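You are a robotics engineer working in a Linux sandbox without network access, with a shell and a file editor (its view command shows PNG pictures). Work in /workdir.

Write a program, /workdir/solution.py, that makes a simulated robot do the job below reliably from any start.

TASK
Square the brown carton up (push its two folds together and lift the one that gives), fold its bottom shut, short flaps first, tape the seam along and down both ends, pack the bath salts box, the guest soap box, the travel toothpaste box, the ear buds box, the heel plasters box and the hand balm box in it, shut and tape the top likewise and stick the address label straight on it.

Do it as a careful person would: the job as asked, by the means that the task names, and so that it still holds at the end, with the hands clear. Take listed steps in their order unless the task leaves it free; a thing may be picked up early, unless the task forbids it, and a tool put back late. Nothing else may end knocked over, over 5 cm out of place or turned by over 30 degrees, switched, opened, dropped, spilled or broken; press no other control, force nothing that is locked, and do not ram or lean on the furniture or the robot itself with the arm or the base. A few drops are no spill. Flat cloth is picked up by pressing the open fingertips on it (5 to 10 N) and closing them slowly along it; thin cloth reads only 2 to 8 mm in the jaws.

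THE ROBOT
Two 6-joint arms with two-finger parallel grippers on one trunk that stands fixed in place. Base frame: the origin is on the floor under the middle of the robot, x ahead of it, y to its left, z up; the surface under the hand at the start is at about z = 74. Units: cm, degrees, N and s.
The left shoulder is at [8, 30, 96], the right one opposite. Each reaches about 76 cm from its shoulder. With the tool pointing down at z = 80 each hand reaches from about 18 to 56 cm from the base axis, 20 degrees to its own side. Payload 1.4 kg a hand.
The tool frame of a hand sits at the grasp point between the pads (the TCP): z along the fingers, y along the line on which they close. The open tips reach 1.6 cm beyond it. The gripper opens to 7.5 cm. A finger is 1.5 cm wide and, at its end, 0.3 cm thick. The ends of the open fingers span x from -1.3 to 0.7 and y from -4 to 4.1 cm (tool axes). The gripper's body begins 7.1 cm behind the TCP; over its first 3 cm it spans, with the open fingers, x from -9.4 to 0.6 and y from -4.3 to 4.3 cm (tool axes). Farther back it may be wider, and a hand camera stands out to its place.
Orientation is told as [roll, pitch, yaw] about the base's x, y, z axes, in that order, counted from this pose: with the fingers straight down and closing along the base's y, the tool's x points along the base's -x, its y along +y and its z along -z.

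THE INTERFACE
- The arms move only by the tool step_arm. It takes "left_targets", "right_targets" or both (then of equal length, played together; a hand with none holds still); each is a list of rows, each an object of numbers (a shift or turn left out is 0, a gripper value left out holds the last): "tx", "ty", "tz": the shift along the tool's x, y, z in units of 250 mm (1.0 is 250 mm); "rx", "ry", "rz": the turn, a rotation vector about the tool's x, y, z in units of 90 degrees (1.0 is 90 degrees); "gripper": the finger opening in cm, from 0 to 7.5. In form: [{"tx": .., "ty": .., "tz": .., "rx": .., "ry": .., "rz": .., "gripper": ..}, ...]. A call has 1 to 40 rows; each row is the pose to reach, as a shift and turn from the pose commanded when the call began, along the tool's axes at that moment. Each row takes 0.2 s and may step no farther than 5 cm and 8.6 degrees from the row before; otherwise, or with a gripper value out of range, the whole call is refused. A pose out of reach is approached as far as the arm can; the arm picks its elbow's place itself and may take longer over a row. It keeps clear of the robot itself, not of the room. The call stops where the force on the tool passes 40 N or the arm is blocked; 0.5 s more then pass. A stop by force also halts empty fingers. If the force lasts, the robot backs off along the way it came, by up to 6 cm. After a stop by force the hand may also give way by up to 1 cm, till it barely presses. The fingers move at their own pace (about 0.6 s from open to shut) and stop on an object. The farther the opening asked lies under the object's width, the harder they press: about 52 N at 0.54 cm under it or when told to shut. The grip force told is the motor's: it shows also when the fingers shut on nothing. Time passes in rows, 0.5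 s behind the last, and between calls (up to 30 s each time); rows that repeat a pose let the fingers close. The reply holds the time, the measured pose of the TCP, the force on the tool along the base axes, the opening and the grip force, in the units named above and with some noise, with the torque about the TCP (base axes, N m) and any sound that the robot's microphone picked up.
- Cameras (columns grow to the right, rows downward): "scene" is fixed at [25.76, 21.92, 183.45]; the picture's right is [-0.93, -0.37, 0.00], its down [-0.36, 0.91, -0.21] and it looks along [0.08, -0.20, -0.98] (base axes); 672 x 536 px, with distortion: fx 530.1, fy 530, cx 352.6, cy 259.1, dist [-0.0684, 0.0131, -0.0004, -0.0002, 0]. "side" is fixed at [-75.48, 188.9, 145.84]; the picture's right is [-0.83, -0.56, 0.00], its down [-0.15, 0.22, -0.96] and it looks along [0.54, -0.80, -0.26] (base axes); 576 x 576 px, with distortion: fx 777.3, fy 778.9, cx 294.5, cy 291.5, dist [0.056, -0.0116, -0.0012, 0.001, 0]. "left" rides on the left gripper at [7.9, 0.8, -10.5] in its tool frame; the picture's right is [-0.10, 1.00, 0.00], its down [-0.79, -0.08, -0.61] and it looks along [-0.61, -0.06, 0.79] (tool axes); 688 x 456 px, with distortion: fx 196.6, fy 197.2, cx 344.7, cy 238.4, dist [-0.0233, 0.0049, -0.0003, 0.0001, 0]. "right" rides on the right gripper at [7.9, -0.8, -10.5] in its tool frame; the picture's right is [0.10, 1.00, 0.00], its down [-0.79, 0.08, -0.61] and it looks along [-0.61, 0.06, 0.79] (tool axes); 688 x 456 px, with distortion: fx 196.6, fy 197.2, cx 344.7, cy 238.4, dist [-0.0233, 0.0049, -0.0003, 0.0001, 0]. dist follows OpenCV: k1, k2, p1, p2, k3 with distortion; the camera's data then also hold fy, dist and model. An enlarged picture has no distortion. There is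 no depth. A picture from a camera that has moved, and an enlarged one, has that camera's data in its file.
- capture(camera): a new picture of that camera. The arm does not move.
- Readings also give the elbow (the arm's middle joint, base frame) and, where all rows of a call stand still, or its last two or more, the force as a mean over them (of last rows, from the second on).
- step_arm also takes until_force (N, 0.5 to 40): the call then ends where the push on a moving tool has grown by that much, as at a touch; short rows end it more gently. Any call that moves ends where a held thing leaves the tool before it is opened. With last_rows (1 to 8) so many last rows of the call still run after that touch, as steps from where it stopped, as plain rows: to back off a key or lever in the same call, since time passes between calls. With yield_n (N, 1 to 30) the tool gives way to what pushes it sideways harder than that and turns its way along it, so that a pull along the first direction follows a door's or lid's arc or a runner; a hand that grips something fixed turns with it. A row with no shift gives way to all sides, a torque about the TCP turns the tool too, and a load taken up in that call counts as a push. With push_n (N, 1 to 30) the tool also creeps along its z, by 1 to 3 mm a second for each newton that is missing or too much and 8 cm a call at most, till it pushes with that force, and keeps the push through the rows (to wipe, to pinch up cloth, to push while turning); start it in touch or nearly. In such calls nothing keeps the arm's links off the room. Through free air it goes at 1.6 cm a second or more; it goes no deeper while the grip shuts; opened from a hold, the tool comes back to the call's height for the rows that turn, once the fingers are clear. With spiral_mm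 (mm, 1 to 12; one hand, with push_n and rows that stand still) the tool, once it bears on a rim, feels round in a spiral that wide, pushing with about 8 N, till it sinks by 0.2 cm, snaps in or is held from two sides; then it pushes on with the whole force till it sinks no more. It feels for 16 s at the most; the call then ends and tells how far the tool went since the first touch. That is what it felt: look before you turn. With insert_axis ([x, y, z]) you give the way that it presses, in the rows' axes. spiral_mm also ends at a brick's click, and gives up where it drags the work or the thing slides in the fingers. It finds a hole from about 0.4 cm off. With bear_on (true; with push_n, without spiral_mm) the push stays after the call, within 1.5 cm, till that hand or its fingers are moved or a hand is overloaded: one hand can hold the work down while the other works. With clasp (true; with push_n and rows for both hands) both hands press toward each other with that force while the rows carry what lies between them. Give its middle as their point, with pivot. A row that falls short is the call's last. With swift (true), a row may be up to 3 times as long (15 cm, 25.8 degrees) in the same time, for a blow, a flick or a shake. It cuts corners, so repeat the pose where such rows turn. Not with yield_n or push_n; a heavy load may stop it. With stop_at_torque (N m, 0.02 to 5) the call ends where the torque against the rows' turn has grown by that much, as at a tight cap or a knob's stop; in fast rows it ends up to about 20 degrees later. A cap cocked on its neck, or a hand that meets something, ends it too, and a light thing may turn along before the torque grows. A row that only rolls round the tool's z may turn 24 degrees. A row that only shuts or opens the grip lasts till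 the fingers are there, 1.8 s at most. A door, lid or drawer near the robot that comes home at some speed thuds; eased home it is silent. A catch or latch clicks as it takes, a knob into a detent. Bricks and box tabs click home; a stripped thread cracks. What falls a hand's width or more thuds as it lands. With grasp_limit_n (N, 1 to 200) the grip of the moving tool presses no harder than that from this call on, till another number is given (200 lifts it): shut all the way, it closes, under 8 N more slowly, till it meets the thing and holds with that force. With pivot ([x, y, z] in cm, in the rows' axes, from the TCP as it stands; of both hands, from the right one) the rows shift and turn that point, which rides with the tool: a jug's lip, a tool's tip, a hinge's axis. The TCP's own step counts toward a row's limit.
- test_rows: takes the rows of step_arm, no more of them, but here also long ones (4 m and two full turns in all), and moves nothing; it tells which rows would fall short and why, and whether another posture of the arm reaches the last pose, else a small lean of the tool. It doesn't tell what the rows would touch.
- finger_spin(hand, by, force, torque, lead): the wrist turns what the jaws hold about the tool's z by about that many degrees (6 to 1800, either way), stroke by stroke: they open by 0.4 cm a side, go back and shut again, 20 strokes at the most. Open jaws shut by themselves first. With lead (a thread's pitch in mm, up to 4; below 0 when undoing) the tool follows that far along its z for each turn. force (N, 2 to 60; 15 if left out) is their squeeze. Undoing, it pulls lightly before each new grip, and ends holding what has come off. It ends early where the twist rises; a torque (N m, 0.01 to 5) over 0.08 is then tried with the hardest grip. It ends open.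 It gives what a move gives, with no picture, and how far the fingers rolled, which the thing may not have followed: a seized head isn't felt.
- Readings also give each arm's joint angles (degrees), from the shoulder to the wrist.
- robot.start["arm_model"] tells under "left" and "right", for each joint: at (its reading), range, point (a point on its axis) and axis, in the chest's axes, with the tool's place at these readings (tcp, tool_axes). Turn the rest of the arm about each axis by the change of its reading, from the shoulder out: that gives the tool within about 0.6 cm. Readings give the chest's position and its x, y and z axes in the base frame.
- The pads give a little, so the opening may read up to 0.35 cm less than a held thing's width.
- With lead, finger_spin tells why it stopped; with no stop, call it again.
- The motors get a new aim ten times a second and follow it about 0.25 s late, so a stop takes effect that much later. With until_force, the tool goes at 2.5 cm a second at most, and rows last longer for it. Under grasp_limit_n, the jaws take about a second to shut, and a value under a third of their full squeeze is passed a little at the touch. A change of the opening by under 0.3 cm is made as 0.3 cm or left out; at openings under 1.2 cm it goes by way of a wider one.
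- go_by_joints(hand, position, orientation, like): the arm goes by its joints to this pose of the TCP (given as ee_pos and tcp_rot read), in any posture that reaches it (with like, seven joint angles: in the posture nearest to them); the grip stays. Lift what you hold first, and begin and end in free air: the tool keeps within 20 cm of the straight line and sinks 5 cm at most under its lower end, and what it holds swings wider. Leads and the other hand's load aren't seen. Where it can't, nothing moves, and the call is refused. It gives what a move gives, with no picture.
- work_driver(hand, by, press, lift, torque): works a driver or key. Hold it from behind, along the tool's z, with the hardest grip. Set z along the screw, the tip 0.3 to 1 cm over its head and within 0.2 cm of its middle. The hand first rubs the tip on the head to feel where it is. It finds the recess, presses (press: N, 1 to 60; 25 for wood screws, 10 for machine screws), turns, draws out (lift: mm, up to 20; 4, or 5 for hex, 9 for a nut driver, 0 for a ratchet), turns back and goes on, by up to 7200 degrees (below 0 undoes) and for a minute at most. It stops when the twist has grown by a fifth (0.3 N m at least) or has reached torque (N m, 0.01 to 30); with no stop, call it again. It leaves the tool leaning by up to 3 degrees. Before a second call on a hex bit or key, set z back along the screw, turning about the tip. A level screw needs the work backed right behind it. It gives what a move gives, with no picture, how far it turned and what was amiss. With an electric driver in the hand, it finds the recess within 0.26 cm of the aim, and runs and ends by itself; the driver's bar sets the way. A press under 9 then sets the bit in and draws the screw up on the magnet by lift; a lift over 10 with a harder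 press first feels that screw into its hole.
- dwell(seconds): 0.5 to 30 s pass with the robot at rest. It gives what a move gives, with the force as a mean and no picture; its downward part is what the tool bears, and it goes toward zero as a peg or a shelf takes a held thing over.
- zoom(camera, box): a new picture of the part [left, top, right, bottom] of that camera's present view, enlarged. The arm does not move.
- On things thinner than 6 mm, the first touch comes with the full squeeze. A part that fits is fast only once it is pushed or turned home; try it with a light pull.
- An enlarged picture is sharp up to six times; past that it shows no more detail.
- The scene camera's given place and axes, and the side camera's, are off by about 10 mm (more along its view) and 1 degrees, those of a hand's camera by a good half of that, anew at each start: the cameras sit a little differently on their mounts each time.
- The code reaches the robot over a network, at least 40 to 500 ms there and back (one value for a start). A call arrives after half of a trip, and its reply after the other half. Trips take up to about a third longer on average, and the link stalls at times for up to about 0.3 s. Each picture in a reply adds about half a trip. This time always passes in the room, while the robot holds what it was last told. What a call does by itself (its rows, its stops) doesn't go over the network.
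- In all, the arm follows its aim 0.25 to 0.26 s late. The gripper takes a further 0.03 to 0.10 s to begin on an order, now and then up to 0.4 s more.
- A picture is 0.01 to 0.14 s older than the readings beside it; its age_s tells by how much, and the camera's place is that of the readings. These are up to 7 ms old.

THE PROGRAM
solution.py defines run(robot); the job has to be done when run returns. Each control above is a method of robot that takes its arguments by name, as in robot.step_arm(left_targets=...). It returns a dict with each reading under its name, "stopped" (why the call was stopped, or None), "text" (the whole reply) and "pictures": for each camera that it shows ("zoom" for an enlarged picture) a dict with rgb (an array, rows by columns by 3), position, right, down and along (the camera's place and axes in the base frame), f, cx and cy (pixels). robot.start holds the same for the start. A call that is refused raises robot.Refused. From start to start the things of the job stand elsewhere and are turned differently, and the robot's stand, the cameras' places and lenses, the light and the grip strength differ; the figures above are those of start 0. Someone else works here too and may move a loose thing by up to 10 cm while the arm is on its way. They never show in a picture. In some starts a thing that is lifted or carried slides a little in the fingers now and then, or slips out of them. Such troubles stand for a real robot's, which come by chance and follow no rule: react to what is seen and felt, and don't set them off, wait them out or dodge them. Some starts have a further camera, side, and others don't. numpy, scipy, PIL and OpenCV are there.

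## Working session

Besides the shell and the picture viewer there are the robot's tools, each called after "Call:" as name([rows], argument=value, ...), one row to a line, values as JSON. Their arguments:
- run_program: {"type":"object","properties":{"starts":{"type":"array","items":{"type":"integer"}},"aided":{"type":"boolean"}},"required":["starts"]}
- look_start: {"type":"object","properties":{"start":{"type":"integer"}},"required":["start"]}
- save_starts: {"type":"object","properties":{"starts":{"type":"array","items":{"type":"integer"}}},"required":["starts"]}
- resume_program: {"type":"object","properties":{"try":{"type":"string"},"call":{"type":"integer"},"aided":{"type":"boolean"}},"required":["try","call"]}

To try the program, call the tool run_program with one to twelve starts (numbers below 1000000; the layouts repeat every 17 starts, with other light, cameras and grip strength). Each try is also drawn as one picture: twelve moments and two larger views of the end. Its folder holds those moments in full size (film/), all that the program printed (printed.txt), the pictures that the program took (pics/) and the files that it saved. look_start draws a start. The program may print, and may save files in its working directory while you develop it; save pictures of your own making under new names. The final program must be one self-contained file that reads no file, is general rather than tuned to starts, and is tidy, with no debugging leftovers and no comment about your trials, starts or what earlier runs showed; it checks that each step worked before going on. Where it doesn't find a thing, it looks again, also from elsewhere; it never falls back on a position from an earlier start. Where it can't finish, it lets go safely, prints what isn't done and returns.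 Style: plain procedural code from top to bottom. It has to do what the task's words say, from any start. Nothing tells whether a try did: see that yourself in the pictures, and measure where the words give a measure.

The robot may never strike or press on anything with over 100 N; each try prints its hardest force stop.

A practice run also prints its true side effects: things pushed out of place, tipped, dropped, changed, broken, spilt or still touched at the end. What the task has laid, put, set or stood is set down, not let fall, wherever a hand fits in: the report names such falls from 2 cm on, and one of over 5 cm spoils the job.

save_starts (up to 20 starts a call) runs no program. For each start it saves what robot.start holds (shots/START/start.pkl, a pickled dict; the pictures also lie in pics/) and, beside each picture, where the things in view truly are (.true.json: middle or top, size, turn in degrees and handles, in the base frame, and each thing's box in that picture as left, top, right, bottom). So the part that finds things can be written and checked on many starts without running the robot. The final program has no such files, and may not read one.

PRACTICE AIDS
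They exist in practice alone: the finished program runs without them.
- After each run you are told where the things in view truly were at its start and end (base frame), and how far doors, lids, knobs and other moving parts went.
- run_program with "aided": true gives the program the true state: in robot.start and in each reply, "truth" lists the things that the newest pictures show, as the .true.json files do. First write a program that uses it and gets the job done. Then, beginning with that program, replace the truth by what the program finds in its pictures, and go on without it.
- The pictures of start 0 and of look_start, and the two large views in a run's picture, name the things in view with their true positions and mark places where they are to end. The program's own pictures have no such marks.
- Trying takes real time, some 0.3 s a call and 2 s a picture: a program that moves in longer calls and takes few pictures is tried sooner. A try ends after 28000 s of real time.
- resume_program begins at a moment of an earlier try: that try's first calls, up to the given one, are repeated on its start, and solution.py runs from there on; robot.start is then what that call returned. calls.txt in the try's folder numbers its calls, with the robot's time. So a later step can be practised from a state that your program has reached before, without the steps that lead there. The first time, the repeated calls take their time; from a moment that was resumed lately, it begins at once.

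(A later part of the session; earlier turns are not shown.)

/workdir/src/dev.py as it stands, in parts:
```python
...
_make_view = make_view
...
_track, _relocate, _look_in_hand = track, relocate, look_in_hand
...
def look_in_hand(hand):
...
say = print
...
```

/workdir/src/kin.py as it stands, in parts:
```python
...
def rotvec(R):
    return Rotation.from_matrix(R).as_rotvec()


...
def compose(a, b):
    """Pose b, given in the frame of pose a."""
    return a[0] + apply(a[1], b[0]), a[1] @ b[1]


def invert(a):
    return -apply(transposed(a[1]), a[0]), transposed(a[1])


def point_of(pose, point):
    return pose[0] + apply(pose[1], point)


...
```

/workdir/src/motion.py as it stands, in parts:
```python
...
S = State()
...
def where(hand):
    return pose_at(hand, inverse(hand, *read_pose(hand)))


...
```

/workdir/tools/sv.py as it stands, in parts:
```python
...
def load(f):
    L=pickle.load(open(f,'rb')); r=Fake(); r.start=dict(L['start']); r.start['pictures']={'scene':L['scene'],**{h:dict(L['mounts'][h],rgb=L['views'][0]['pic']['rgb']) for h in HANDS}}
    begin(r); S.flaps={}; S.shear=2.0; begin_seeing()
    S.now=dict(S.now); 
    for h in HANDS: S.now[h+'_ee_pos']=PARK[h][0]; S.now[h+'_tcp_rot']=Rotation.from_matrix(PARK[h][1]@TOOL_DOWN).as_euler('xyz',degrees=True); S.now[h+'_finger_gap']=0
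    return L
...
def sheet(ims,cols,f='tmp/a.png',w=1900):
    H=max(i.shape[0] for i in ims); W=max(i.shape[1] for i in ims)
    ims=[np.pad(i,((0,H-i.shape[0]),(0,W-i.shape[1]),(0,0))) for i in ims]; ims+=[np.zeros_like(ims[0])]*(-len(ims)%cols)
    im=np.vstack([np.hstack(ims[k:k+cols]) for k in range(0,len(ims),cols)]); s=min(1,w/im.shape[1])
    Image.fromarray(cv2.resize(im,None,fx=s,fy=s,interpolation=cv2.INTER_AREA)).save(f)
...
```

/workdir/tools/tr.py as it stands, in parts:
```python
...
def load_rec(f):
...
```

```bash
cd /workdir && cat src/find.py
```

```text
# ---------------------------------------------------------------- finding things and calibrating

def thing(colours, parts, height, width=5.0, round=(), solid=None, anchor=np.zeros(3)):
    """Its colours and parts, the height of its frame, the width and middle of its patch of colour, and the blocks to keep clear of."""
    return SimpleNamespace(colours=colours, parts=parts, height=height, width=width, round=round, solid=solid or parts, anchor=anchor)


def box_thing(size, colours):
    return thing(colours, [block((0, 0, 0), np.array(size) / 2)], TABLE + size[2] / 2)


BOX_SIZES = {"heel plasters box": (7.5, 5.0, 2.4), "travel toothpaste box": (11.5, 3.4, 2.8), "guest soap box": (8.2, 5.2, 3.0),
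             "bath salts box": (8.8, 5.2, 4.0), "hand balm box": (5.6, 4.8, 4.0), "ear buds box": (7.8, 4.8, 3.8)}
BOX_COLOURS = ("red pink", "white green", "purple", "white pink", "yellow", "blue pink")
LABEL = block((0, 0, 0), (3.8, 5.7, 0.02))
THINGS = {
    "carton": thing("brown tape", carton_shape(90.0, (0.0,) * 8), TABLE + 0.62, 25),
    "leaflet": thing("white brown tape", [block((0, -2.95, 0), (21, 0.2, 14.85), turn(X, -26.8))], 87.3),
    "gun": thing("red tape", [block((-9, -1.7, -0.4), (6.35, 1.1, 2.1)), block((3.6, 0.9, 0.1), (5.3, 5.3, 2.4)),
                              block((3.6, 0.9, 2.55), (3.65, 3.65, 0.05)), block((14.17, -5.05, 0.1), (1.2, 1.2, 2.6))], 76.9, 10,
                 round=(1, 2, 3), anchor=vec(3.6, 0.9, 0)),
    "label": thing("white", [LABEL], 81.5, 8, solid=[LABEL, block((0, 2.6, -3.8), (6, 5.9, 3.7))]),
    **{name: box_thing(size, colours) for (name, size), colours in zip(BOX_SIZES.items(), BOX_COLOURS)}}
ON_TABLE = np.array([1.0, 1, 0, 0, 0, 4])
FLAW_SPREAD = {"scene": np.array([0.7, 0.7, 2.0, 0.8, 0.8, 0.8]),
               **{hand: np.array([0.4, 0.4, 0.5, 2.2, 1.5, 3.5, 0.4, 0.4, 1.1, 0.4, 0.4, 0.4, 0.2, 0.25, 0.3, 0.2, 0.4, 0]) for hand in HANDS}}
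UNKNOWN = [block((70, 0, 78), (52, 80, 4.5)), block((75, 0, 90), (15, 60, 14))]
# Postures of the left arm from which its camera sees the table; the right arm takes their mirror images.
SURVEY = np.array([(35, 6, 152, -50, 70, 86), (8, 28, 120, 75, 65, -99), (25, 30, 102, 76, 56, 54), (-45, 44, 74, 77, -19, 73),
                   (-44, 57, 47, 69, -23, 108), (-51, 54, 37, 75, -34, -91), (-64, 14, 158, -75, -27, -99), (-66, -1, 158, -40, -76, 47)], float)


def note(name, pose):
    if name == "carton":
        note_carton(pose)
    else:
        S.pose[name], S.blocks[name] = pose[:2], blocks_at(pose, THINGS[name].solid)


def forget(name):
    if name in S.pose:
        S.former[name] = S.pose.pop(name)
    for key in CARTON_PARTS if name == "carton" else [name]:
        S.blocks.pop(key, None)


def surroundings(name, by=3.0):
    """Points round a thing, that far out."""
    return (corners_of(name)[:, None] + by * vec(*grid((-1, 1), (-1, 1), (-0.3, 0.3)))).reshape(-1, 3)


def without_others(view, name):
    """A view with all known things but one left out."""
    taken = sum((silhouette(view, known, corners_of(known))[0] for known in THINGS if known in S.pose and known != name), np.uint8(~view.free))
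    return SimpleNamespace(**{**vars(view), "free": view.free & (cv2.dilate(taken, np.ones((2, 2))) == 0)})


def colour_votes(views, places, colours):
    """For each place of a grid, in how many views it has one of these colours and in how many it is in sight."""
    votes = 0
    for view in views:
        pixels, depth = project(view.coarse, view_pose(view), places)
        layers = np.dstack([share_of(view, colours) * view.free, view.free])
        votes = votes + cv2.remap(layers, pixels.astype(np.float32), None, cv2.INTER_LINEAR) * (depth > 5)[..., None]
    return votes


def patches(views, name):
    """Places where the views have a patch of a thing's colours."""
    places = vec(*np.meshgrid(np.arange(10, 92), np.arange(-72, 72)), THINGS[name].height)
    votes = colour_votes(views, places, THINGS[name].colours)
    near, wide = (cv2.GaussianBlur(votes[..., 0] / (votes[..., 1] + 0.2), (0, 0), k * THINGS[name].width) for k in (0.35, 1.0))
    peaks = (near - wide == cv2.dilate(near - wide, np.ones((5, 5)))) & (near - wide > 0.04)
    return places[peaks][np.argsort((wide - near)[peaks])[:6]]


def quality_of(views, name):
    quality, in_sight = likeness(views, name)
    return quality @ in_sight / (in_sight.sum() + 0.05)


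def rough_poses(name, views, axes, places):
    """The few poses at which a thing's outline best covers its colours."""
    tries, poses = [], []
    for place, R in itertools.product(patches(views, name) if places is None else places, axes):
        S.pose[name] = place - R @ THINGS[name].anchor, R
        tries.append((outline_score(views, [name]), S.pose[name]))
    for _, S.pose[name] in sorted(tries, key=lambda one: -one[0])[:4]:
        climb(lambda changes: outline_score(views, [name], changes), name, 2 * ON_TABLE)
        poses.append(S.pose[name])
    return poses


def find(name, views, axes=turn(Z, np.arange(0, 180, 30.0)), places=None):
    """Search views for a thing that is turned about one of these ways; gives how well it fits, or 0."""
    whole, views, results = views, [without_others(view, name) for view in views], [(0, None)]
    starts, overhead = rough_poses(name, views, axes, places), [view for view in views if view.camera == "scene"]
    if len(overhead) < len(views):
        starts += rough_poses(name, overhead, axes, places)[:2]
    if name in S.former:
        starts += [(S.former[name][0], turn(Z, by) @ S.former[name][1]) for by in ((0, 90) if name in BOX_SIZES else (0,))]
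    for S.pose[name] in starts:
        if max(quality_of(views, name), quality_of(overhead, name)) > 0.2:
            edges = snap_to_edges(whole, [name], {name: 3 * ON_TABLE}, (1.5, 1.2, 0.8, 0.5, 0.35, 0.35))[name]
            fit = quality_of(views, name) + 2 * edges
            results.append((fit * (fit > 1.3), S.pose[name]))
    fit, pose = max(results, key=lambda one: one[0])
    S.pose.pop(name, None)
    if fit:
        note(name, pose)
    if fit and (name != "gun" or handle_found(whole)):
        return fit
    forget(name)
    return 0


def flat_axes(heading):
    """The carton's axes when it lies on its front wall with its bottom to the robot."""
    along = toward(heading)
    return axes_of(along, -Z, np.cross(along, -Z))


HINTS = {"carton": [flat_axes(np.arange(-135, -44, 15.0))], "label": [turn(Z, np.arange(-150, -29, 30.0))],
         "leaflet": [turn(Z, vec(-90)), vec(*grid(np.arange(66, 100, 6), np.arange(-30, 31, 10), 87.3))],
         "gun": [turn(Z, np.arange(0, 360, 20.0))]}


RESTING = np.concatenate([turn(Z, np.arange(0, 360, 20.0)) @ R
                          for R in (np.eye(3), turn(X, 180), turn(X, 90), turn(X, -90), turn(Y, 90))])


def find_all(views):
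    """Search views for all things that are not known yet; of the two white boxes, the one that fits better comes first."""
    white = {name: 0 for name in BOX_SIZES if "white" in THINGS[name].colours and name not in S.pose}
    for name in THINGS:
        if name not in S.pose and name not in white:
            find(name, views, *HINTS.get(name, ()))
    for name in white:
        white[name] = find(name, views)
        forget(name)
    for name in sorted(white, key=white.get, reverse=True):
        find(name, views)


def found():
    return [name for name in THINGS if name in S.pose]


def match_arm(hand, views):
    """Find roughly how far an arm's joints are off, from the colours in its camera's views."""
    def score(changes):
        return outline_score([view for view in views if view.camera == hand], found(), changes)

    S.flaw[hand] = np.zeros(18)
    wrists = np.pad(vec(*grid((-6, -3, 0, 3, 6), (-3, 0, 3), (-8, -4, 0, 4, 8))), ((0, 0), (3, 12)))
    accept({hand: max(wrists, key=lambda change: score({hand: change}))})
    climb(score, hand, np.r_[2, 2, 2, 3, 3, 3, np.zeros(12)], 2)


def calibrate(scene_views, hand_views):
    """Fit the flaws of arms and cameras and the places of all things to the views; gives how well each fits."""
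    def fit_all(*reaches):
        return snap_to_edges(views, found(), {**FLAW_SPREAD, **{name: 3 * ON_TABLE for name in found()}}, reaches)

    views, shares = scene_views + hand_views, {}
    find_all(scene_views)
    require(len(found()) > 2, "the things on the table are not to be made out")
    for k in range(3):
        unmatched = [hand for hand in HANDS if shares.get(hand, 0) < 0.75]
        for hand in unmatched:
            match_arm(hand, views)
        if unmatched:
            shares = fit_all(2.0, 1.6, 1.2, 0.8, 0.5)
        for name in THINGS:
            if shares.get(name, 0) < (0.55 if k else 0.7) or k == 0 and name in ("gun", "hand balm box"):
                forget(name)
        find_all(views)
        shares = fit_all(1.2, 1.0, 0.8, 0.6, 0.5, 0.35, 0.35)
        dbg(' '.join(f'{k[:2]}{x*100:.0f}' for k, x in shares.items()))
        if all(shares.get(name, 0) > 0.55 for name in THINGS) and all(shares[hand] > 0.75 for hand in HANDS):
            break
    return shares


def survey_poses(hand):
    return [posture(hand, q) for q in SURVEY]


def survey():
    """Look at the table from above and from both hands, to find the things and the flaws of arms and cameras."""
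    for name in THINGS:
        forget(name)
    S.blocks["unknown"] = UNKNOWN
    fingers(left=0, right=0)
    park(*sorted(HANDS, key=lambda hand: -abs(where(hand)[0][1])))
    scene_views, hand_views = shoot("scene"), []
    for hand in HANDS:
        for pose in survey_poses(hand):
            go(hand, pose)
            rest()
            hand_views += shoot(hand)
        park(hand)
    del S.blocks["unknown"]
    shares = calibrate(scene_views, hand_views)
    require(len(found()) == len(THINGS), "found no " + ", ".join(name for name in THINGS if name not in S.pose))
    require(min(shares[hand] for hand in HANDS) > 0.6, "the cameras' pictures do not agree")
    S.near_edge, S.seen = min(corners_of(name)[:, 0].min() for name in THINGS), carton_state()


def views_of(name):
    """Enlarged views of a thing from all the cameras that face it."""
    return [view for camera in S.wide for view in shoot(camera, surroundings(name))]


def viewpoint(hand, points, normal):
    """A pose from which a hand's camera sees points of a surface as squarely as it can, past its own fingers."""
    rng, mount, middle = np.random.default_rng(0), true_mount(hand), points.mean(0)
    eyes = middle + rng.uniform(14, 30, (6000, 1)) * unit(normal + 0.5 * Z + rng.normal(0, 0.5, (6000, 3)))
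    R = ORIENTATIONS[rng.integers(len(ORIENTATIONS), size=6000)]
    poses = eyes - R @ mount[0], R
    sight = unit(((points[:, None] - eyes)[..., None, :] @ R @ mount[1])[..., 0, :])
    past = (sight[..., 2] > 0.7) & ((sight[..., 1] < -0.15) | (abs(sight[..., 0]) > 0.4))
    poses, facing = pick(poses, past.all(0)), unit(eyes - middle)[past.all(0)] @ normal
    margins = margin(hand, poses, riding(hand), room(), arm_now(other(hand)))
    return pick(poses, np.argmax(np.minimum(margins, 3) + facing))


def handle_votes(views):
    """In how many views the gun's handle is red where it is taken to be, and in how many that place is in sight."""
    places = point_of(S.pose["gun"], vec(np.linspace(-14, -5, 10)[None], -1.7, 1.2))
    return colour_votes(views, places, "red").mean((0, 1))


def handle_found(views):
    """The round roll fits any turn of the gun, so turn the gun about it to where the handle is seen."""
    before, anchor = S.pose["gun"], THINGS["gun"].anchor
    alone, tries = [without_others(view, "gun") for view in views], []
    for R in turn(Z, np.arange(0, 360, 3.0)):
        S.pose["gun"] = point_of(before, anchor) - R @ anchor, R
        red, in_sight = handle_votes(alone)
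        tries.append((red / (in_sight + 0.5), S.pose["gun"]))
    share, pose = max(tries, key=lambda one: one[0])
    S.pose["gun"] = pose if angle_between(pose[1], before[1]) > 15 else before
    snap_to_edges(views, ["gun"], {"gun": 2 * ON_TABLE})
    return share > 0.09


def search(name):
    """Find a thing that is not where it was: from here, with the arms out of the way, and then from elsewhere."""
    forget(name)
    views = [view for camera in S.wide for view in shoot(camera)]
    for hand, pose in [(hand, PARK[hand]) for hand in HANDS] + [pair for poses in zip(*map(survey_poses, HANDS)) for pair in zip(HANDS, poses)]:
        if find(name, views, *HINTS.get(name, ())):
            return
        if margin(hand, pose, riding(hand), room(), arm_now(other(hand))) > 1:
            go(hand, pose)
            views += shoot(hand) + (shoot("scene") if pose is PARK[hand] else [])
    forget(name)
    raise Trouble(f"the {name} is nowhere to be seen")


def note_box(name, size, pose):
    BOX_SIZES[name], THINGS[name] = size, box_thing(size, THINGS[name].colours)
    wireframe.cache_clear()
    note(name, (pose[0] * (1, 1, 0) + THINGS[name].height * Z, pose[1]))


def fits_on_some_face(name, views):
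    """Try a box on each of its faces, as it may have tumbled."""
    size, pose = BOX_SIZES[name], S.pose[name]
    fits = [(0.72, size, pose)]
    for k, yaw in itertools.product(range(3), (0, 90)):
        note_box(name, (*sorted(np.delete(size, k), reverse=True), size[k]), (pose[0], pose[1] @ turn(Z, yaw)))
        fit = snap_to_edges(views, [name], {name: 2 * ON_TABLE}, (1.5, 1.2, 0.8, 0.5, 0.35, 0.35))[name]
        fits.append((fit + 0.1 * (k == 2), BOX_SIZES[name], S.pose[name]))
    fit, *best = max(fits, key=lambda one: one[0])
    note_box(name, *best)
    dbg('faces', name, np.array([f[0] for f in fits[1:]]) * 10, np.array(BOX_SIZES[name]))
    return fit > 0.72


def still_there(name):
    views = views_of(name)
    fit = snap_to_edges(views, [name], {name: ON_TABLE})[name]
    if name in BOX_SIZES and fit < 0.68 and fits_on_some_face(name, views):
        return True
    return fit > 0.55 and (name != "gun" or handle_votes([without_others(view, name) for view in views]) @ (2, -1) > -0.2)


def relocate(name):
    """Look anew at a thing that lies on the table; gives the shift and turn by which it was found off."""
    before = S.pose.get(name) or S.former[name]
    if name == "carton":
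        track()
    elif name not in S.pose or not still_there(name):
        search(name)
    return compose(S.pose[name], invert(before))


def stayed(name):
    """Look at a thing that a hand has come near to; gives the small move of it that was seen."""
    before, goals = S.pose[name], {hand: aimed(hand) for hand in HANDS}
    moved_by = relocate(name)
    require(norm(S.pose[name][0] - before[0]) < 1.2 and angle_between(S.pose[name][1], before[1]) < 8, f"the {name} has moved")
    for hand, goal in goals.items():
        if norm(aimed(hand)[0] - goal[0]) > 0.5:
            go(hand, goal)
    return moved_by


def seen_from(hand, name):
    """The move that takes a thing to where the hand over it sees it, which also makes up for that arm's errors."""
    before, spread = S.pose[name], np.array([1.0, 1.0, 0.4, 0, 0, 4])
    views = shoot(hand, surroundings(name))
    if views:
        climb(lambda changes: outline_score(views, [name], changes), name, spread)
        fit, seen = snap_to_edges(views, [name], {name: spread})[name], S.pose[name]
        note(name, before)
        dbg('seen from', hand, fit * 100, seen[0] - before[0], angle_between(seen[1], before[1]))
        if fit > 0.6 and norm(seen[0] - before[0]) < 2.4 and angle_between(seen[1], before[1]) < 8:
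            return compose(seen, invert(before))
    return stayed(name)


def swing_flap(views, flap):
    """Set a flap to the angle at which the views show its edges best."""
    others, now = others_than("carton"), S.flaps.get(flap, 0.0)
    own = wireframe("carton")[1][0] == 3 + CARTON_PARTS.index(flap)

    def support(angle):
        change = np.r_[np.zeros(7), [(angle - now) * (one == flap) for one in FLAPS]]
        profiles = [edge_profiles(view, "carton", {"carton": change}, 0.4, others) for view in views]
        contrast = np.concatenate([contrast[own[k], 4:-4].max(1) for k, _, contrast, _, _ in profiles])
        return (contrast / (contrast + 0.08) - 0.45).sum() - abs(angle - now) / 25

    S.flaps[flap] = max(np.r_[now, np.arange(-10.0, 101, 4)], key=support)


def fit_carton(flaps):
    """How well the carton fits new views of it, and its state."""
    views = views_of("carton")
    climb(lambda changes: outline_score(views, ["carton"], changes), "carton", np.r_[1.5 * ON_TABLE, 6.0])
    snap_to_edges(views, ["carton"], {"carton": np.r_[2 * ON_TABLE, 8.0, np.zeros(8)]}, (1.2, 0.8, 0.5))
    for flap in flaps:
        swing_flap(views, flap)
    spread = np.r_[2 * ON_TABLE, 8.0, [5.0 * (flap in flaps) for flap in FLAPS]]
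    return snap_to_edges(views, ["carton"], {"carton": spread}, (0.5, 0.35, 0.35))["carton"], carton_state()


def find_carton(views, state):
    """Search views for the carton, folded as in this state, on any of its sides; the less it is turned, the likelier."""
    R, results = state[0][1], [(0, state)]
    turned = RESTING[np.argsort(angle_between(RESTING, R))]
    for axes in np.split(turned, (6, 24, 45, 68)) if state[1] > 55 else [flat_axes(np.arange(-180, 0, 15.0))]:
        suppose(state)
        fit = find("carton", views, axes)
        if fit:
            results.append((fit - angle_between(S.pose["carton"][1], R) / 400, carton_state()))
    fit, best = max(results, key=lambda one: one[0])
    suppose(best)
    return fit


def track(*flaps):
    """Look anew at the carton: its place, its shear and the angles of these flaps.

    If it is not as expected, search for it and look again, with the arms ever farther out of the way."""
    expected, fits = carton_state(), []
    for retreat, hands in ((park, ()), (stand_by, HANDS), (park, HANDS)):
        retreat(*hands)
        fits.append(fit_carton(flaps))
        if fits[-1][0] < 0.6:
            views = [view for camera in S.wide for view in shoot(camera)]
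            fits += [fit_carton(flaps) for state in (expected, S.seen) if find_carton(views, state)]
        fit, state = max(fits, key=lambda one: one[0])
        suppose(state if fit > 0.45 else expected)
        if fit > 0.55:
            break
    require(fit > 0.45, "the carton is not to be made out")
    S.seen = state
    return fit


def take_up(hand, name, grip, balls):
    forget(name)
    S.held[hand], S.grip[hand], S.carried[hand] = name, grip, moved(balls, invert(grip))


def empty_hand(hand):
    for table in (S.grip, S.carried, S.load):
        table.pop(hand, None)
    return S.held.pop(hand)


def let_go(hand, pose, opening):
    """Open the fingers from the thing that they have set down at this pose."""
    note(empty_hand(hand), pose)
    fingers(**{hand: opening}, grasp_limit_n=200)


def look_in_hand(hand):
    """Measure how a thing sits in the hand that holds it."""
    name, before = S.held[hand], S.grip[hand]
    require(gap(hand) > 1.2, f"the {name} has slipped out")
    S.pose[name] = compose(where(hand), invert(before))
    views, spread = views_of(name), np.array([0.6, 0.6, 0.6, 4, 4, 4])
    fit = snap_to_edges(views, [name], {name: spread})[name]
    if fit < 0.6:
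        climb(lambda changes: outline_score(views, [name], changes), name, 2 * spread)
        fit = snap_to_edges(views, [name], {name: spread})[name]
    dbg('in hand fit', 100 * fit)
    if fit > 0.5:
        S.grip[hand] = compose(invert(S.pose[name]), where(hand))
        S.carried[hand] = moved(moved(S.carried[hand], before), invert(S.grip[hand]))
    del S.pose[name]
    S.blocks.pop(name, None)
```

```bash
cd /workdir && ls runs/117_start55 | grep -E "rec_04[5-9]|rec_05[0-3]"; cat tools/tr.py | head -40; cat tools/lib.py | head -40; sed -n 130,320p src/dev.py | grep -A16 "def record"
```

```text
rec_0456_track.pkl
rec_0461_track.pkl
rec_0463_relocate.pkl
rec_0467_relocate.pkl
rec_0474_hand.pkl
rec_0476_track.pkl
rec_0533_track.pkl
"""offline replay of recorded carton tracks"""
exec(open('/workdir/tools/lib.py').read())
import glob,sys,copy
def load_rec(f):
    global views_of
    L=pickle.load(open(f,'rb')); S.__dict__.update(copy.deepcopy(L['prior'])); S.robot=None
    V=[]
    for r in L['rec'][:3]:
        S.now=r['now']; V.append(_make_view(r['camera'],dict(r['pic'],rgb=cv2.imdecode(r['pic']['rgb'],1))))
    views_of=lambda name:V
    return L,V,carton_truth(L['truth'])
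import os
os.chdir('/workdir')
_src=''.join(open(f'src/{p}.py').read() for p in open('src/ORDER').read().split())+open('src/dev.py').read()
exec(compile(_src,'lib','exec'))
S.flaw={h:np.zeros(18) for h in HANDS}; S.goal,S.load,S.carried,S.pose,S.blocks,S.flaps,S.held,S.grip=({} for _ in range(8))

def sheet(ims,cols,h=400,out='/workdir/tmp/a.png'):
    from PIL import Image
    ims=[np.clip(i,0,255).astype(np.uint8) for i in ims]
    ims=[cv2.resize(i,(int(i.shape[1]*h/i.shape[0]),h),interpolation=cv2.INTER_AREA) for i in ims]
    w=max(i.shape[1] for i in ims); ims=[np.pad(i,((0,0),(0,w-i.shape[1]),(0,0))) for i in ims]
    ims+=[ims[0]*0]*(-len(ims)%cols)
    Image.fromarray(np.vstack([np.hstack(ims[k:k+cols]) for k in range(0,len(ims),cols)])).save(out)
def record(tag, name):
    S.robot.union = {}; REC.clear(); views_of(name); dump(tag, prior=state_copy(), thing=name)


def run_steps(until=None):
    """dev: the steps one after the other, with a checkpoint after each"""
    if 'step' not in S.__dict__:
        begin_seeing(); S.step = 0
    while S.step < (until or len(STEPS)):
        what, step, *args = STEPS[S.step]
        t = time.process_time()
        if not attempt(step, *args):
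            say('GAVE UP', what); return
        if S.step == 0: print(errors()); REC.clear()
        S.step += 1
        print(f'DONE {what} cpu {time.process_time() - t:.0f}', end=' '); checkpoint(f'{S.step:02d}')
    snap('9999', S.pose['carton'][0], 34, ('scene',))
```

```bash
cd /workdir && export OMP_NUM_THREADS=1 && cat tools/sv.py | grep -A16 "def overlay"; cat > tmp/g1.py <<'E'
exec(open('/workdir/tools/tr.py').read())
L=pickle.load(open('runs/117_start55/rec_0474_hand.pkl','rb'))
say(L.keys()); say(L['truth'].get('red tape gun') if isinstance(L['truth'],dict) else [t for t in L['truth'] if 'gun' in t['name']])
L,V,_=load_rec('runs/117_start55/rec_0474_hand.pkl')
say([v.camera for v in V], S.grip)
ims=[v.rgb for v in V]
L2,V2,_=load_rec('runs/117_start55/rec_0476_track.pkl')
say(L2['truth'].get('red tape gun'))
say(S.grip)
sheet(ims+[v.rgb for v in V2],3,380)
E
python3 tmp/g1.py
```

```text
def overlay(view,rgb,names,s=1.5):
    im=cv2.resize(np.clip(view.rgb-8,0,255).astype(np.uint8),None,fx=s,fy=s,interpolation=cv2.INTER_CUBIC)
    for n in names:
        k,line,*_=edge_profiles(view,n,{},0.4,others_than(n))
        for u in line[:,12]: cv2.circle(im,tuple(((u+0.5)*s*16-8).astype(int)),16,(0,255,0),-1,cv2.LINE_AA,4)
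    return im
def undist(p): return cv2.undistort(p['rgb'],lens_of(p),np.array(p['dist'])) if 'dist' in p else p['rgb']
def hand_views(L):
    out=[]; keep=S.now
    for v in L['views']:
        S.now=v['now']; out.append(make_view(v['hand'],v['pic']))
    S.now=keep; return out
def zoom_views(L):
    out=[]
    for n,p in L['zooms'].items(): out.append(make_view('scene',p)); out[-1].name=NAMES.get(n,n)
    return out
def sheet(ims,cols,f='tmp/a.png',w=1900):
dict_keys(['rec', 'truth', 'prior', 'hand'])
{'name': 'red tape gun', 'centre': [52.4, -8.4, 117.4], 'size': [30.7, 12.5, 5.8], 'yaw': -16.0, 'tilt': 93, 'foot_top_z': [100.7, 134.1], 'handles': [[48.1, -6.8, 125.7]]}
['scene', 'right'] {'right': (array([-6. , -1.7, -0.6]), array([[ 0.98,  0.  ,  0.17],
       [ 0.  , -1.  ,  0.  ],
       [ 0.17,  0.  , -0.98]]))}
{'name': 'red tape gun', 'centre': [52.4, -8.4, 117.4], 'size': [30.7, 12.5, 5.8], 'yaw': -16.0, 'tilt': 93, 'foot_top_z': [100.7, 134.1], 'handles': [[48.1, -6.8, 125.7]]}
{'right': (array([-6.5 , -1.54,  0.67]), array([[ 1.  , -0.03,  0.04],
       [-0.03, -1.  ,  0.07],
       [ 0.04, -0.07, -1.  ]]))}
```

View /workdir/tmp/a.png

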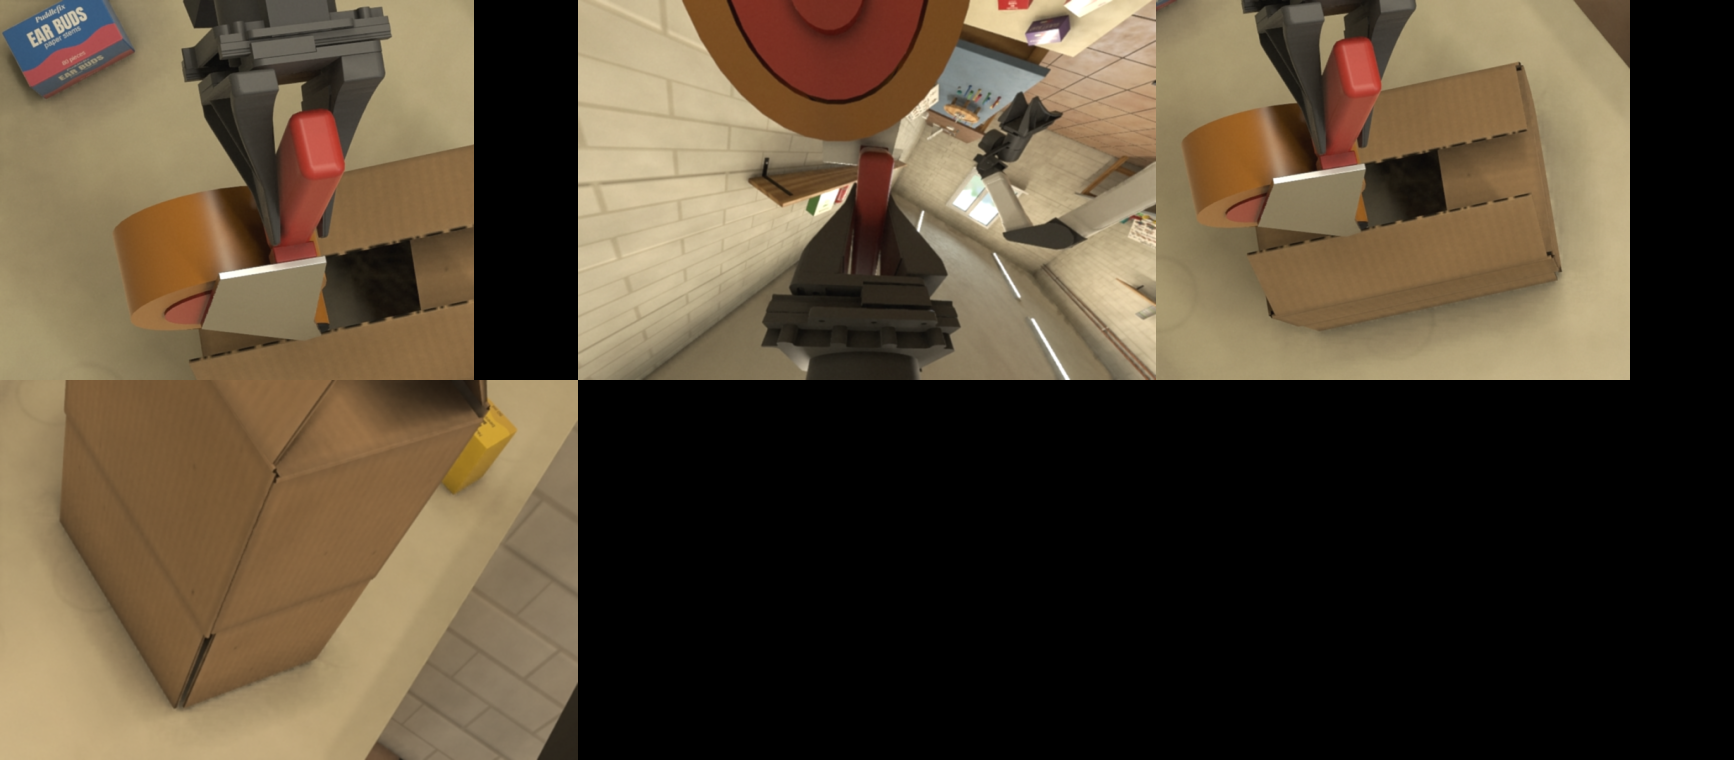

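```bash
cd /workdir && export OMP_NUM_THREADS=1 && cat > tmp/g2.py <<'E'
exec(open('/workdir/tools/tr.py').read())
import sys
for f in sorted(glob.glob('runs/11[37]_start*/rec_*_hand.pkl')):
    L=pickle.load(open(f,'rb'))
    if L['prior']['held'].get(L['hand'])!='gun': continue
    t=L['truth'].get('red tape gun')
    if not t or 'handles' not in t: continue
    S.__dict__.update(copy.deepcopy(L['prior'])); S.robot=None
    V=[]
    for r in L['rec'][:3]:
        S.now=r['now']; V.append(_make_view(r['camera'],dict(r['pic'],rgb=cv2.imdecode(r['pic']['rgb'],1))))
    views_of=lambda name:V
    def err():
        G=compose(where('right'),invert(S.grip['right']))
        I=invert(G); c=point_of(I,np.array(t['centre'])); h=point_of(I,np.array(t['handles'][0]))
        d=h-c
        return f"c {c.round(1)} d {d.round(1)} tilt {t['tilt']-np.degrees(np.arccos(G[1][2,2])):.0f}"
    e0=err(); b=S.grip['right']
    _look_in_hand('right') if '_look_in_hand' in globals() else look_in_hand('right')
    g=S.grip['right']
    say(f[5:26], e0,'|',err(), '| turn', np.degrees(rotvec(g[1]@b[1].T)).round(1), (g[0]-b[0]).round(1))
E
grep -n "look_in_hand" src/dev.py; python3 tmp/g2.py
```

```text
220:_track, _relocate, _look_in_hand = track, relocate, look_in_hand
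252:def look_in_hand(hand):
254:    _look_in_hand(hand)
113_start18/rec_0518_ c [ 0.5 -0.1 -0.8] d [-9.4 -1.6 -0.2] tilt -1 | c [ 0.1  0.  -0.4] d [-9.4 -1.8  0.5] tilt 4 | turn [1.1 4.5 0.8] [-0.4  0.1  0.9]
113_start18/rec_1002_ c [ 0.5 -0.2 -0.6] d [-9.4 -1.6 -0.2] tilt -1 | c [ 0.2  0.1 -0.6] d [-9.4 -1.7 -0.3] tilt 1 | turn [3.  0.3 0.9] [-0.2  0.2 -0. ]
113_start29/rec_0444_ c [ 0.8 -0.1 -0. ] d [-9.4 -1.6  0.3] tilt 2 | c [ 0.3  0.1 -0.1] d [-9.4 -1.5  0.4] tilt 3 | turn [ 1.2  0.8 -0.5] [-0.5  0.2  0. ]
113_start29/rec_0894_ c [ 0.6 -0.   0.2] d [-9.4 -1.7 -0.1] tilt 0 | c [0.5 0.1 0.1] d [-9.5 -1.5 -0. ] tilt 0 | turn [-0.6  0.4 -1.5] [-0.1  0.3 -0.1]
113_start30/rec_0376_ c [ 0.3 -0.1 -0.5] d [-9.3 -1.5 -0.1] tilt -1 | c [ 0.4 -0.  -0.7] d [-9.3 -1.6 -0.4] tilt -1 | turn [ 2.3 -1.2  0.6] [ 0.1  0.  -0.4]
113_start30/rec_0833_ c [ 0.4 -0.2 -0.4] d [-9.3 -1.5 -0. ] tilt -1 | c [ 0.3 -0.  -0.6] d [-9.3 -1.7 -0.2] tilt -0 | turn [ 2.9 -0.5  0.8] [-0.1  0.  -0.4]
113_start32/rec_0402_ c [ 0.5 -0.  -0.2] d [-9.3 -1.6 -0.1] tilt 0 | c [ 0.3  0.1 -0.3] d [-9.3 -1.8 -0. ] tilt 1 | turn [1.6 0.5 1. ] [-0.1  0.  -0.1]
113_start32/rec_0924_ c [ 0.6 -0.1 -0.5] d [-9.4 -1.7  0.3] tilt 1 | c [ 0.2 -0.  -0.4] d [-9.4 -1.8  0.5] tilt 4 | turn [2.7 2.  0.7] [-0.4 -0.   0.2]
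113_start33/rec_0378_ c [ 0.5  0.1 -0.2] d [-9.3 -1.7 -0.1] tilt 0 | c [ 0.2 -0.1 -0.1] d [-9.3 -1.6  0.1] tilt 1 | turn [-0.3  1.1 -0.5] [-0.3 -0.1  0.3]
113_start34/rec_0422_ c [ 0.3 -0.  -0.1] d [-9.4 -1.6 -0. ] tilt -1 | c [ 0.3 -0.1 -0.2] d [-9.3 -1.9 -0.3] tilt -1 | turn [ 0.7 -1.2  1.4] [ 0.1 -0.2 -0.3]
113_start34/rec_0887_ c [ 0.3 -0.1 -0.1] d [-9.4 -1.7  0. ] tilt 0 | c [ 0.3 -0.2 -0.3] d [-9.4 -1.9 -0.2] tilt 0 | turn [ 2.  -0.7  1.3] [ 0.1 -0.2 -0.3]
113_start37/rec_0356_ c [ 0.5 -0.   0.1] d [-9.4 -1.6 -0. ] tilt -0 | c [ 0.4  0.1 -0.2] d [-9.4 -1.7 -0.4] tilt -2 | turn [ 1.5 -1.9  0.5] [-0.   0.1 -0.6]
113_start37/rec_0792_ c [0.3 0.  0.2] d [-9.3 -1.6  0. ] tilt 0 | c [0.3 0.  0.1] d [-9.3 -1.7  0.4] tilt 2 | turn [-1.   2.2  0.6] [-0.  -0.1  0.2]
113_start38/rec_0423_ c [ 0.4 -0.  -0.2] d [-9.3 -1.7  0. ] tilt -0 | c [ 0.2 -0.1 -0.2] d [-9.3 -1.8  0.3] tilt 2 | turn [0.8 1.9 0.9] [-0.2 -0.1  0.1]
113_start38/rec_0917_ c [ 0.6 -0.1 -0.2] d [-9.4 -1.7 -0. ] tilt 0 | c [ 0.3 -0.1 -0.2] d [-9.4 -1.8 -0.1] tilt 1 | turn [1.9 0.  0.6] [-0.3 -0.1 -0.1]
113_start41/rec_0376_ c [ 0.6  0.5 -0.1] d [-9.3 -1.8 -0.2] tilt -0 | c [0.5 0.4 0. ] d [-9.4 -1.7 -0.4] tilt -2 | turn [-0.4 -1.9 -1.1] [-0.1  0.1 -0.1]
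113_start41/rec_0820_ c [0.7 0.3 0.2] d [-9.4 -1.7 -0.2] tilt -1 | c [0.5 0.3 0.2] d [-9.4 -1.5 -0.1] tilt -0 | turn [-0.3  0.6 -0.8] [-0.3  0.   0.1]
113_start44/rec_0374_ c [ 0.6  0.1 -0.8] d [-9.4 -1.8  0.4] tilt 2 | c [ 0.4 -0.  -0.3] d [-9.4 -1.6  0. ] tilt 1 | turn [ 1.6 -1.9 -0.9] [-0.2 -0.1  0.3]
113_start44/rec_0454_ c [ 0.7  0.1 -0.3] d [-9.3 -1.7 -0.2] tilt -1 | c [ 0.4 -0.  -0.3] d [-9.3 -1.5 -0.5] tilt -2 | turn [ 1.6 -1.6 -1.1] [-0.2  0.  -0.2]
113_start44/rec_0984_ c [ 0.5 -0.  -0.4] d [-9.4 -1.6 -0.1] tilt -1 | c [ 0.5 -0.2 -0.2] d [-9.4 -1.3 -0.5] tilt -3 | turn [ 0.1 -2.4 -1.9] [-0.1  0.  -0. ]
117_start35/rec_0404_ c [ 0.5 -0.2 -0.1] d [-9.3 -1.7 -0. ] tilt -0 | c [ 0.3 -0.1 -0.2] d [-9.3 -1.8 -0.2] tilt -1 | turn [ 1.1 -0.9  0.6] [-0.2  0.1 -0.2]
117_start35/rec_0940_ c [ 0.4 -0.3 -0.2] d [-9.3 -1.7  0. ] tilt 0 | c [ 0.4 -0.1 -0.1] d [-9.3 -1.8 -0.1] tilt 0 | turn [ 1.3 -0.3  0.5] [-0.1  0.2  0. ]
117_start36/rec_0480_ c [ 0.6 -0.2 -0.5] d [-9.3 -1.5 -0.1] tilt -1 | c [ 0.3  0.1 -0.7] d [-9.3 -1.7 -0.2] tilt 0 | turn [ 3.1 -0.2  1.1] [-0.2  0.1 -0.4]
117_start45/rec_0424_ c [ 0.5  0.1 -0.2] d [-9.3 -1.7 -0. ] tilt 0 | c [ 0.3  0.2 -0.3] d [-9.3 -1.7 -0.1] tilt 1 | turn [ 1.8 -0.2 -0. ] [-0.2  0.1 -0.2]
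117_start45/rec_0877_ c [0.4 0.  0. ] d [-9.4 -1.6 -0.1] tilt 0 | c [ 0.3  0.  -0.1] d [-9.4 -1.7 -0.1] tilt 1 | turn [2.  0.2 0.2] [-0.2  0.  -0.2]
117_start46/rec_0526_ c [ 0.4 -0.1 -0. ] d [-9.3 -1.7 -0.1] tilt -1 | c [ 0.6  0.  -0.4] d [-9.3 -1.6 -0.5] tilt -2 | turn [ 1.2 -2.3 -0.2] [ 0.1  0.1 -0.7]
117_start50/rec_0496_ c [ 0.6  0.1 -0. ] d [-9.4 -1.7 -0.1] tilt -1 | c [ 0.3 -0.1 -0.4] d [-9.4 -1.7  0.1] tilt 1 | turn [-0.1  1.5  0.4] [-0.4 -0.2 -0.2]
117_start50/rec_0994_ c [ 0.5 -0.  -0.1] d [-9.3 -1.8 -0.1] tilt -1 | c [ 0.2 -0.2 -0.4] d [-9.3 -1.8  0.2] tilt 1 | turn [-0.   1.4  0.3] [-0.3 -0.2 -0.1]
117_start54/rec_0329_ c [0.7 0.  0. ] d [-9.4 -1.6 -0.1] tilt -1 | c [0.5 0.2 0. ] d [-9.4 -1.8 -0.1] tilt -0 | turn [0.8 0.4 1. ] [-0.2  0.   0.1]
117_start54/rec_0794_ c [ 0.6  0.  -0. ] d [-9.3 -1.6 -0.1] tilt -1 | c [ 0.4  0.1 -0.1] d [-9.3 -1.8 -0.1] tilt 0 | turn [1.7 0.6 1.1] [-0.2 -0.  -0. ]
117_start55/rec_0474_ c [ 0.3 -0.1 -0.7] d [-9.3 -1.6  0.5] tilt 3 | c [-0.3  0.  -0.1] d [-9.2 -1.5  1.7] tilt 12 | turn [ 4.1  7.7 -1.2] [-0.5  0.2  1.3]
117_start56/rec_0434_ c [ 0.6 -0.1 -0.3] d [-9.3 -1.6 -0.1] tilt -1 | c [ 0.4 -0.  -0.2] d [-9.3 -1.5 -0.4] tilt -1 | turn [ 1.6 -1.5 -0.4] [-0.2  0.1 -0.2]
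117_start56/rec_0897_ c [ 0.5 -0.1  0. ] d [-9.3 -1.6 -0.2] tilt -1 | c [ 0.4 -0.  -0.1] d [-9.3 -1.5 -0.4] tilt -2 | turn [ 1.1 -1.4 -0.7] [-0.   0.2 -0.3]
117_start58/rec_0406_ c [0.8 0.3 0.1] d [-9.4 -1.7 -0.2] tilt -1 | c [ 0.5  0.3 -0.1] d [-9.4 -1.6 -0.1] tilt -0 | turn [-0.7  0.4 -0.6] [-0.3  0.  -0.2]
117_start58/rec_0829_ c [ 0.9  0.2 -0. ] d [-9.4 -1.7 -0.1] tilt -1 | c [ 0.4  0.1 -0. ] d [-9.4 -1.6  0. ] tilt -0 | turn [-1.1  0.9 -0.5] [-0.5 -0.   0.1]
117_start61/rec_0378_ c [ 0.6  0.  -0.5] d [-9.4 -1.7 -0.1] tilt -1 | c [ 0.3 -0.  -0.2] d [-9.4 -1.6 -0.2] tilt -1 | turn [ 0.5 -0.3 -0.5] [-0.2  0.   0.2]
117_start61/rec_0835_ c [ 0.5 -0.1 -0.2] d [-9.4 -1.6 -0.2] tilt -1 | c [ 0.3 -0.2 -0.2] d [-9.4 -1.7 -0.1] tilt -0 | turn [0.3 0.2 0.5] [-0.2 -0.1  0. ]
117_start65/rec_0428_ c [ 0.4 -0.2 -0.5] d [-9.3 -1.7 -0.1] tilt -1 | c [ 0.3 -0.2 -0.4] d [-9.3 -1.7 -0.3] tilt -0 | turn [ 3.  -0.5 -0. ] [-0.1 -0.  -0.1]
117_start65/rec_0951_ c [ 0.2 -0.2 -0.5] d [-9.4 -1.7 -0.1] tilt 0 | c [ 0.3 -0.2 -0.6] d [-9.4 -1.7 -0.4] tilt 1 | turn [ 4.2 -1.   0.3] [ 0.1  0.1 -0.3]
```

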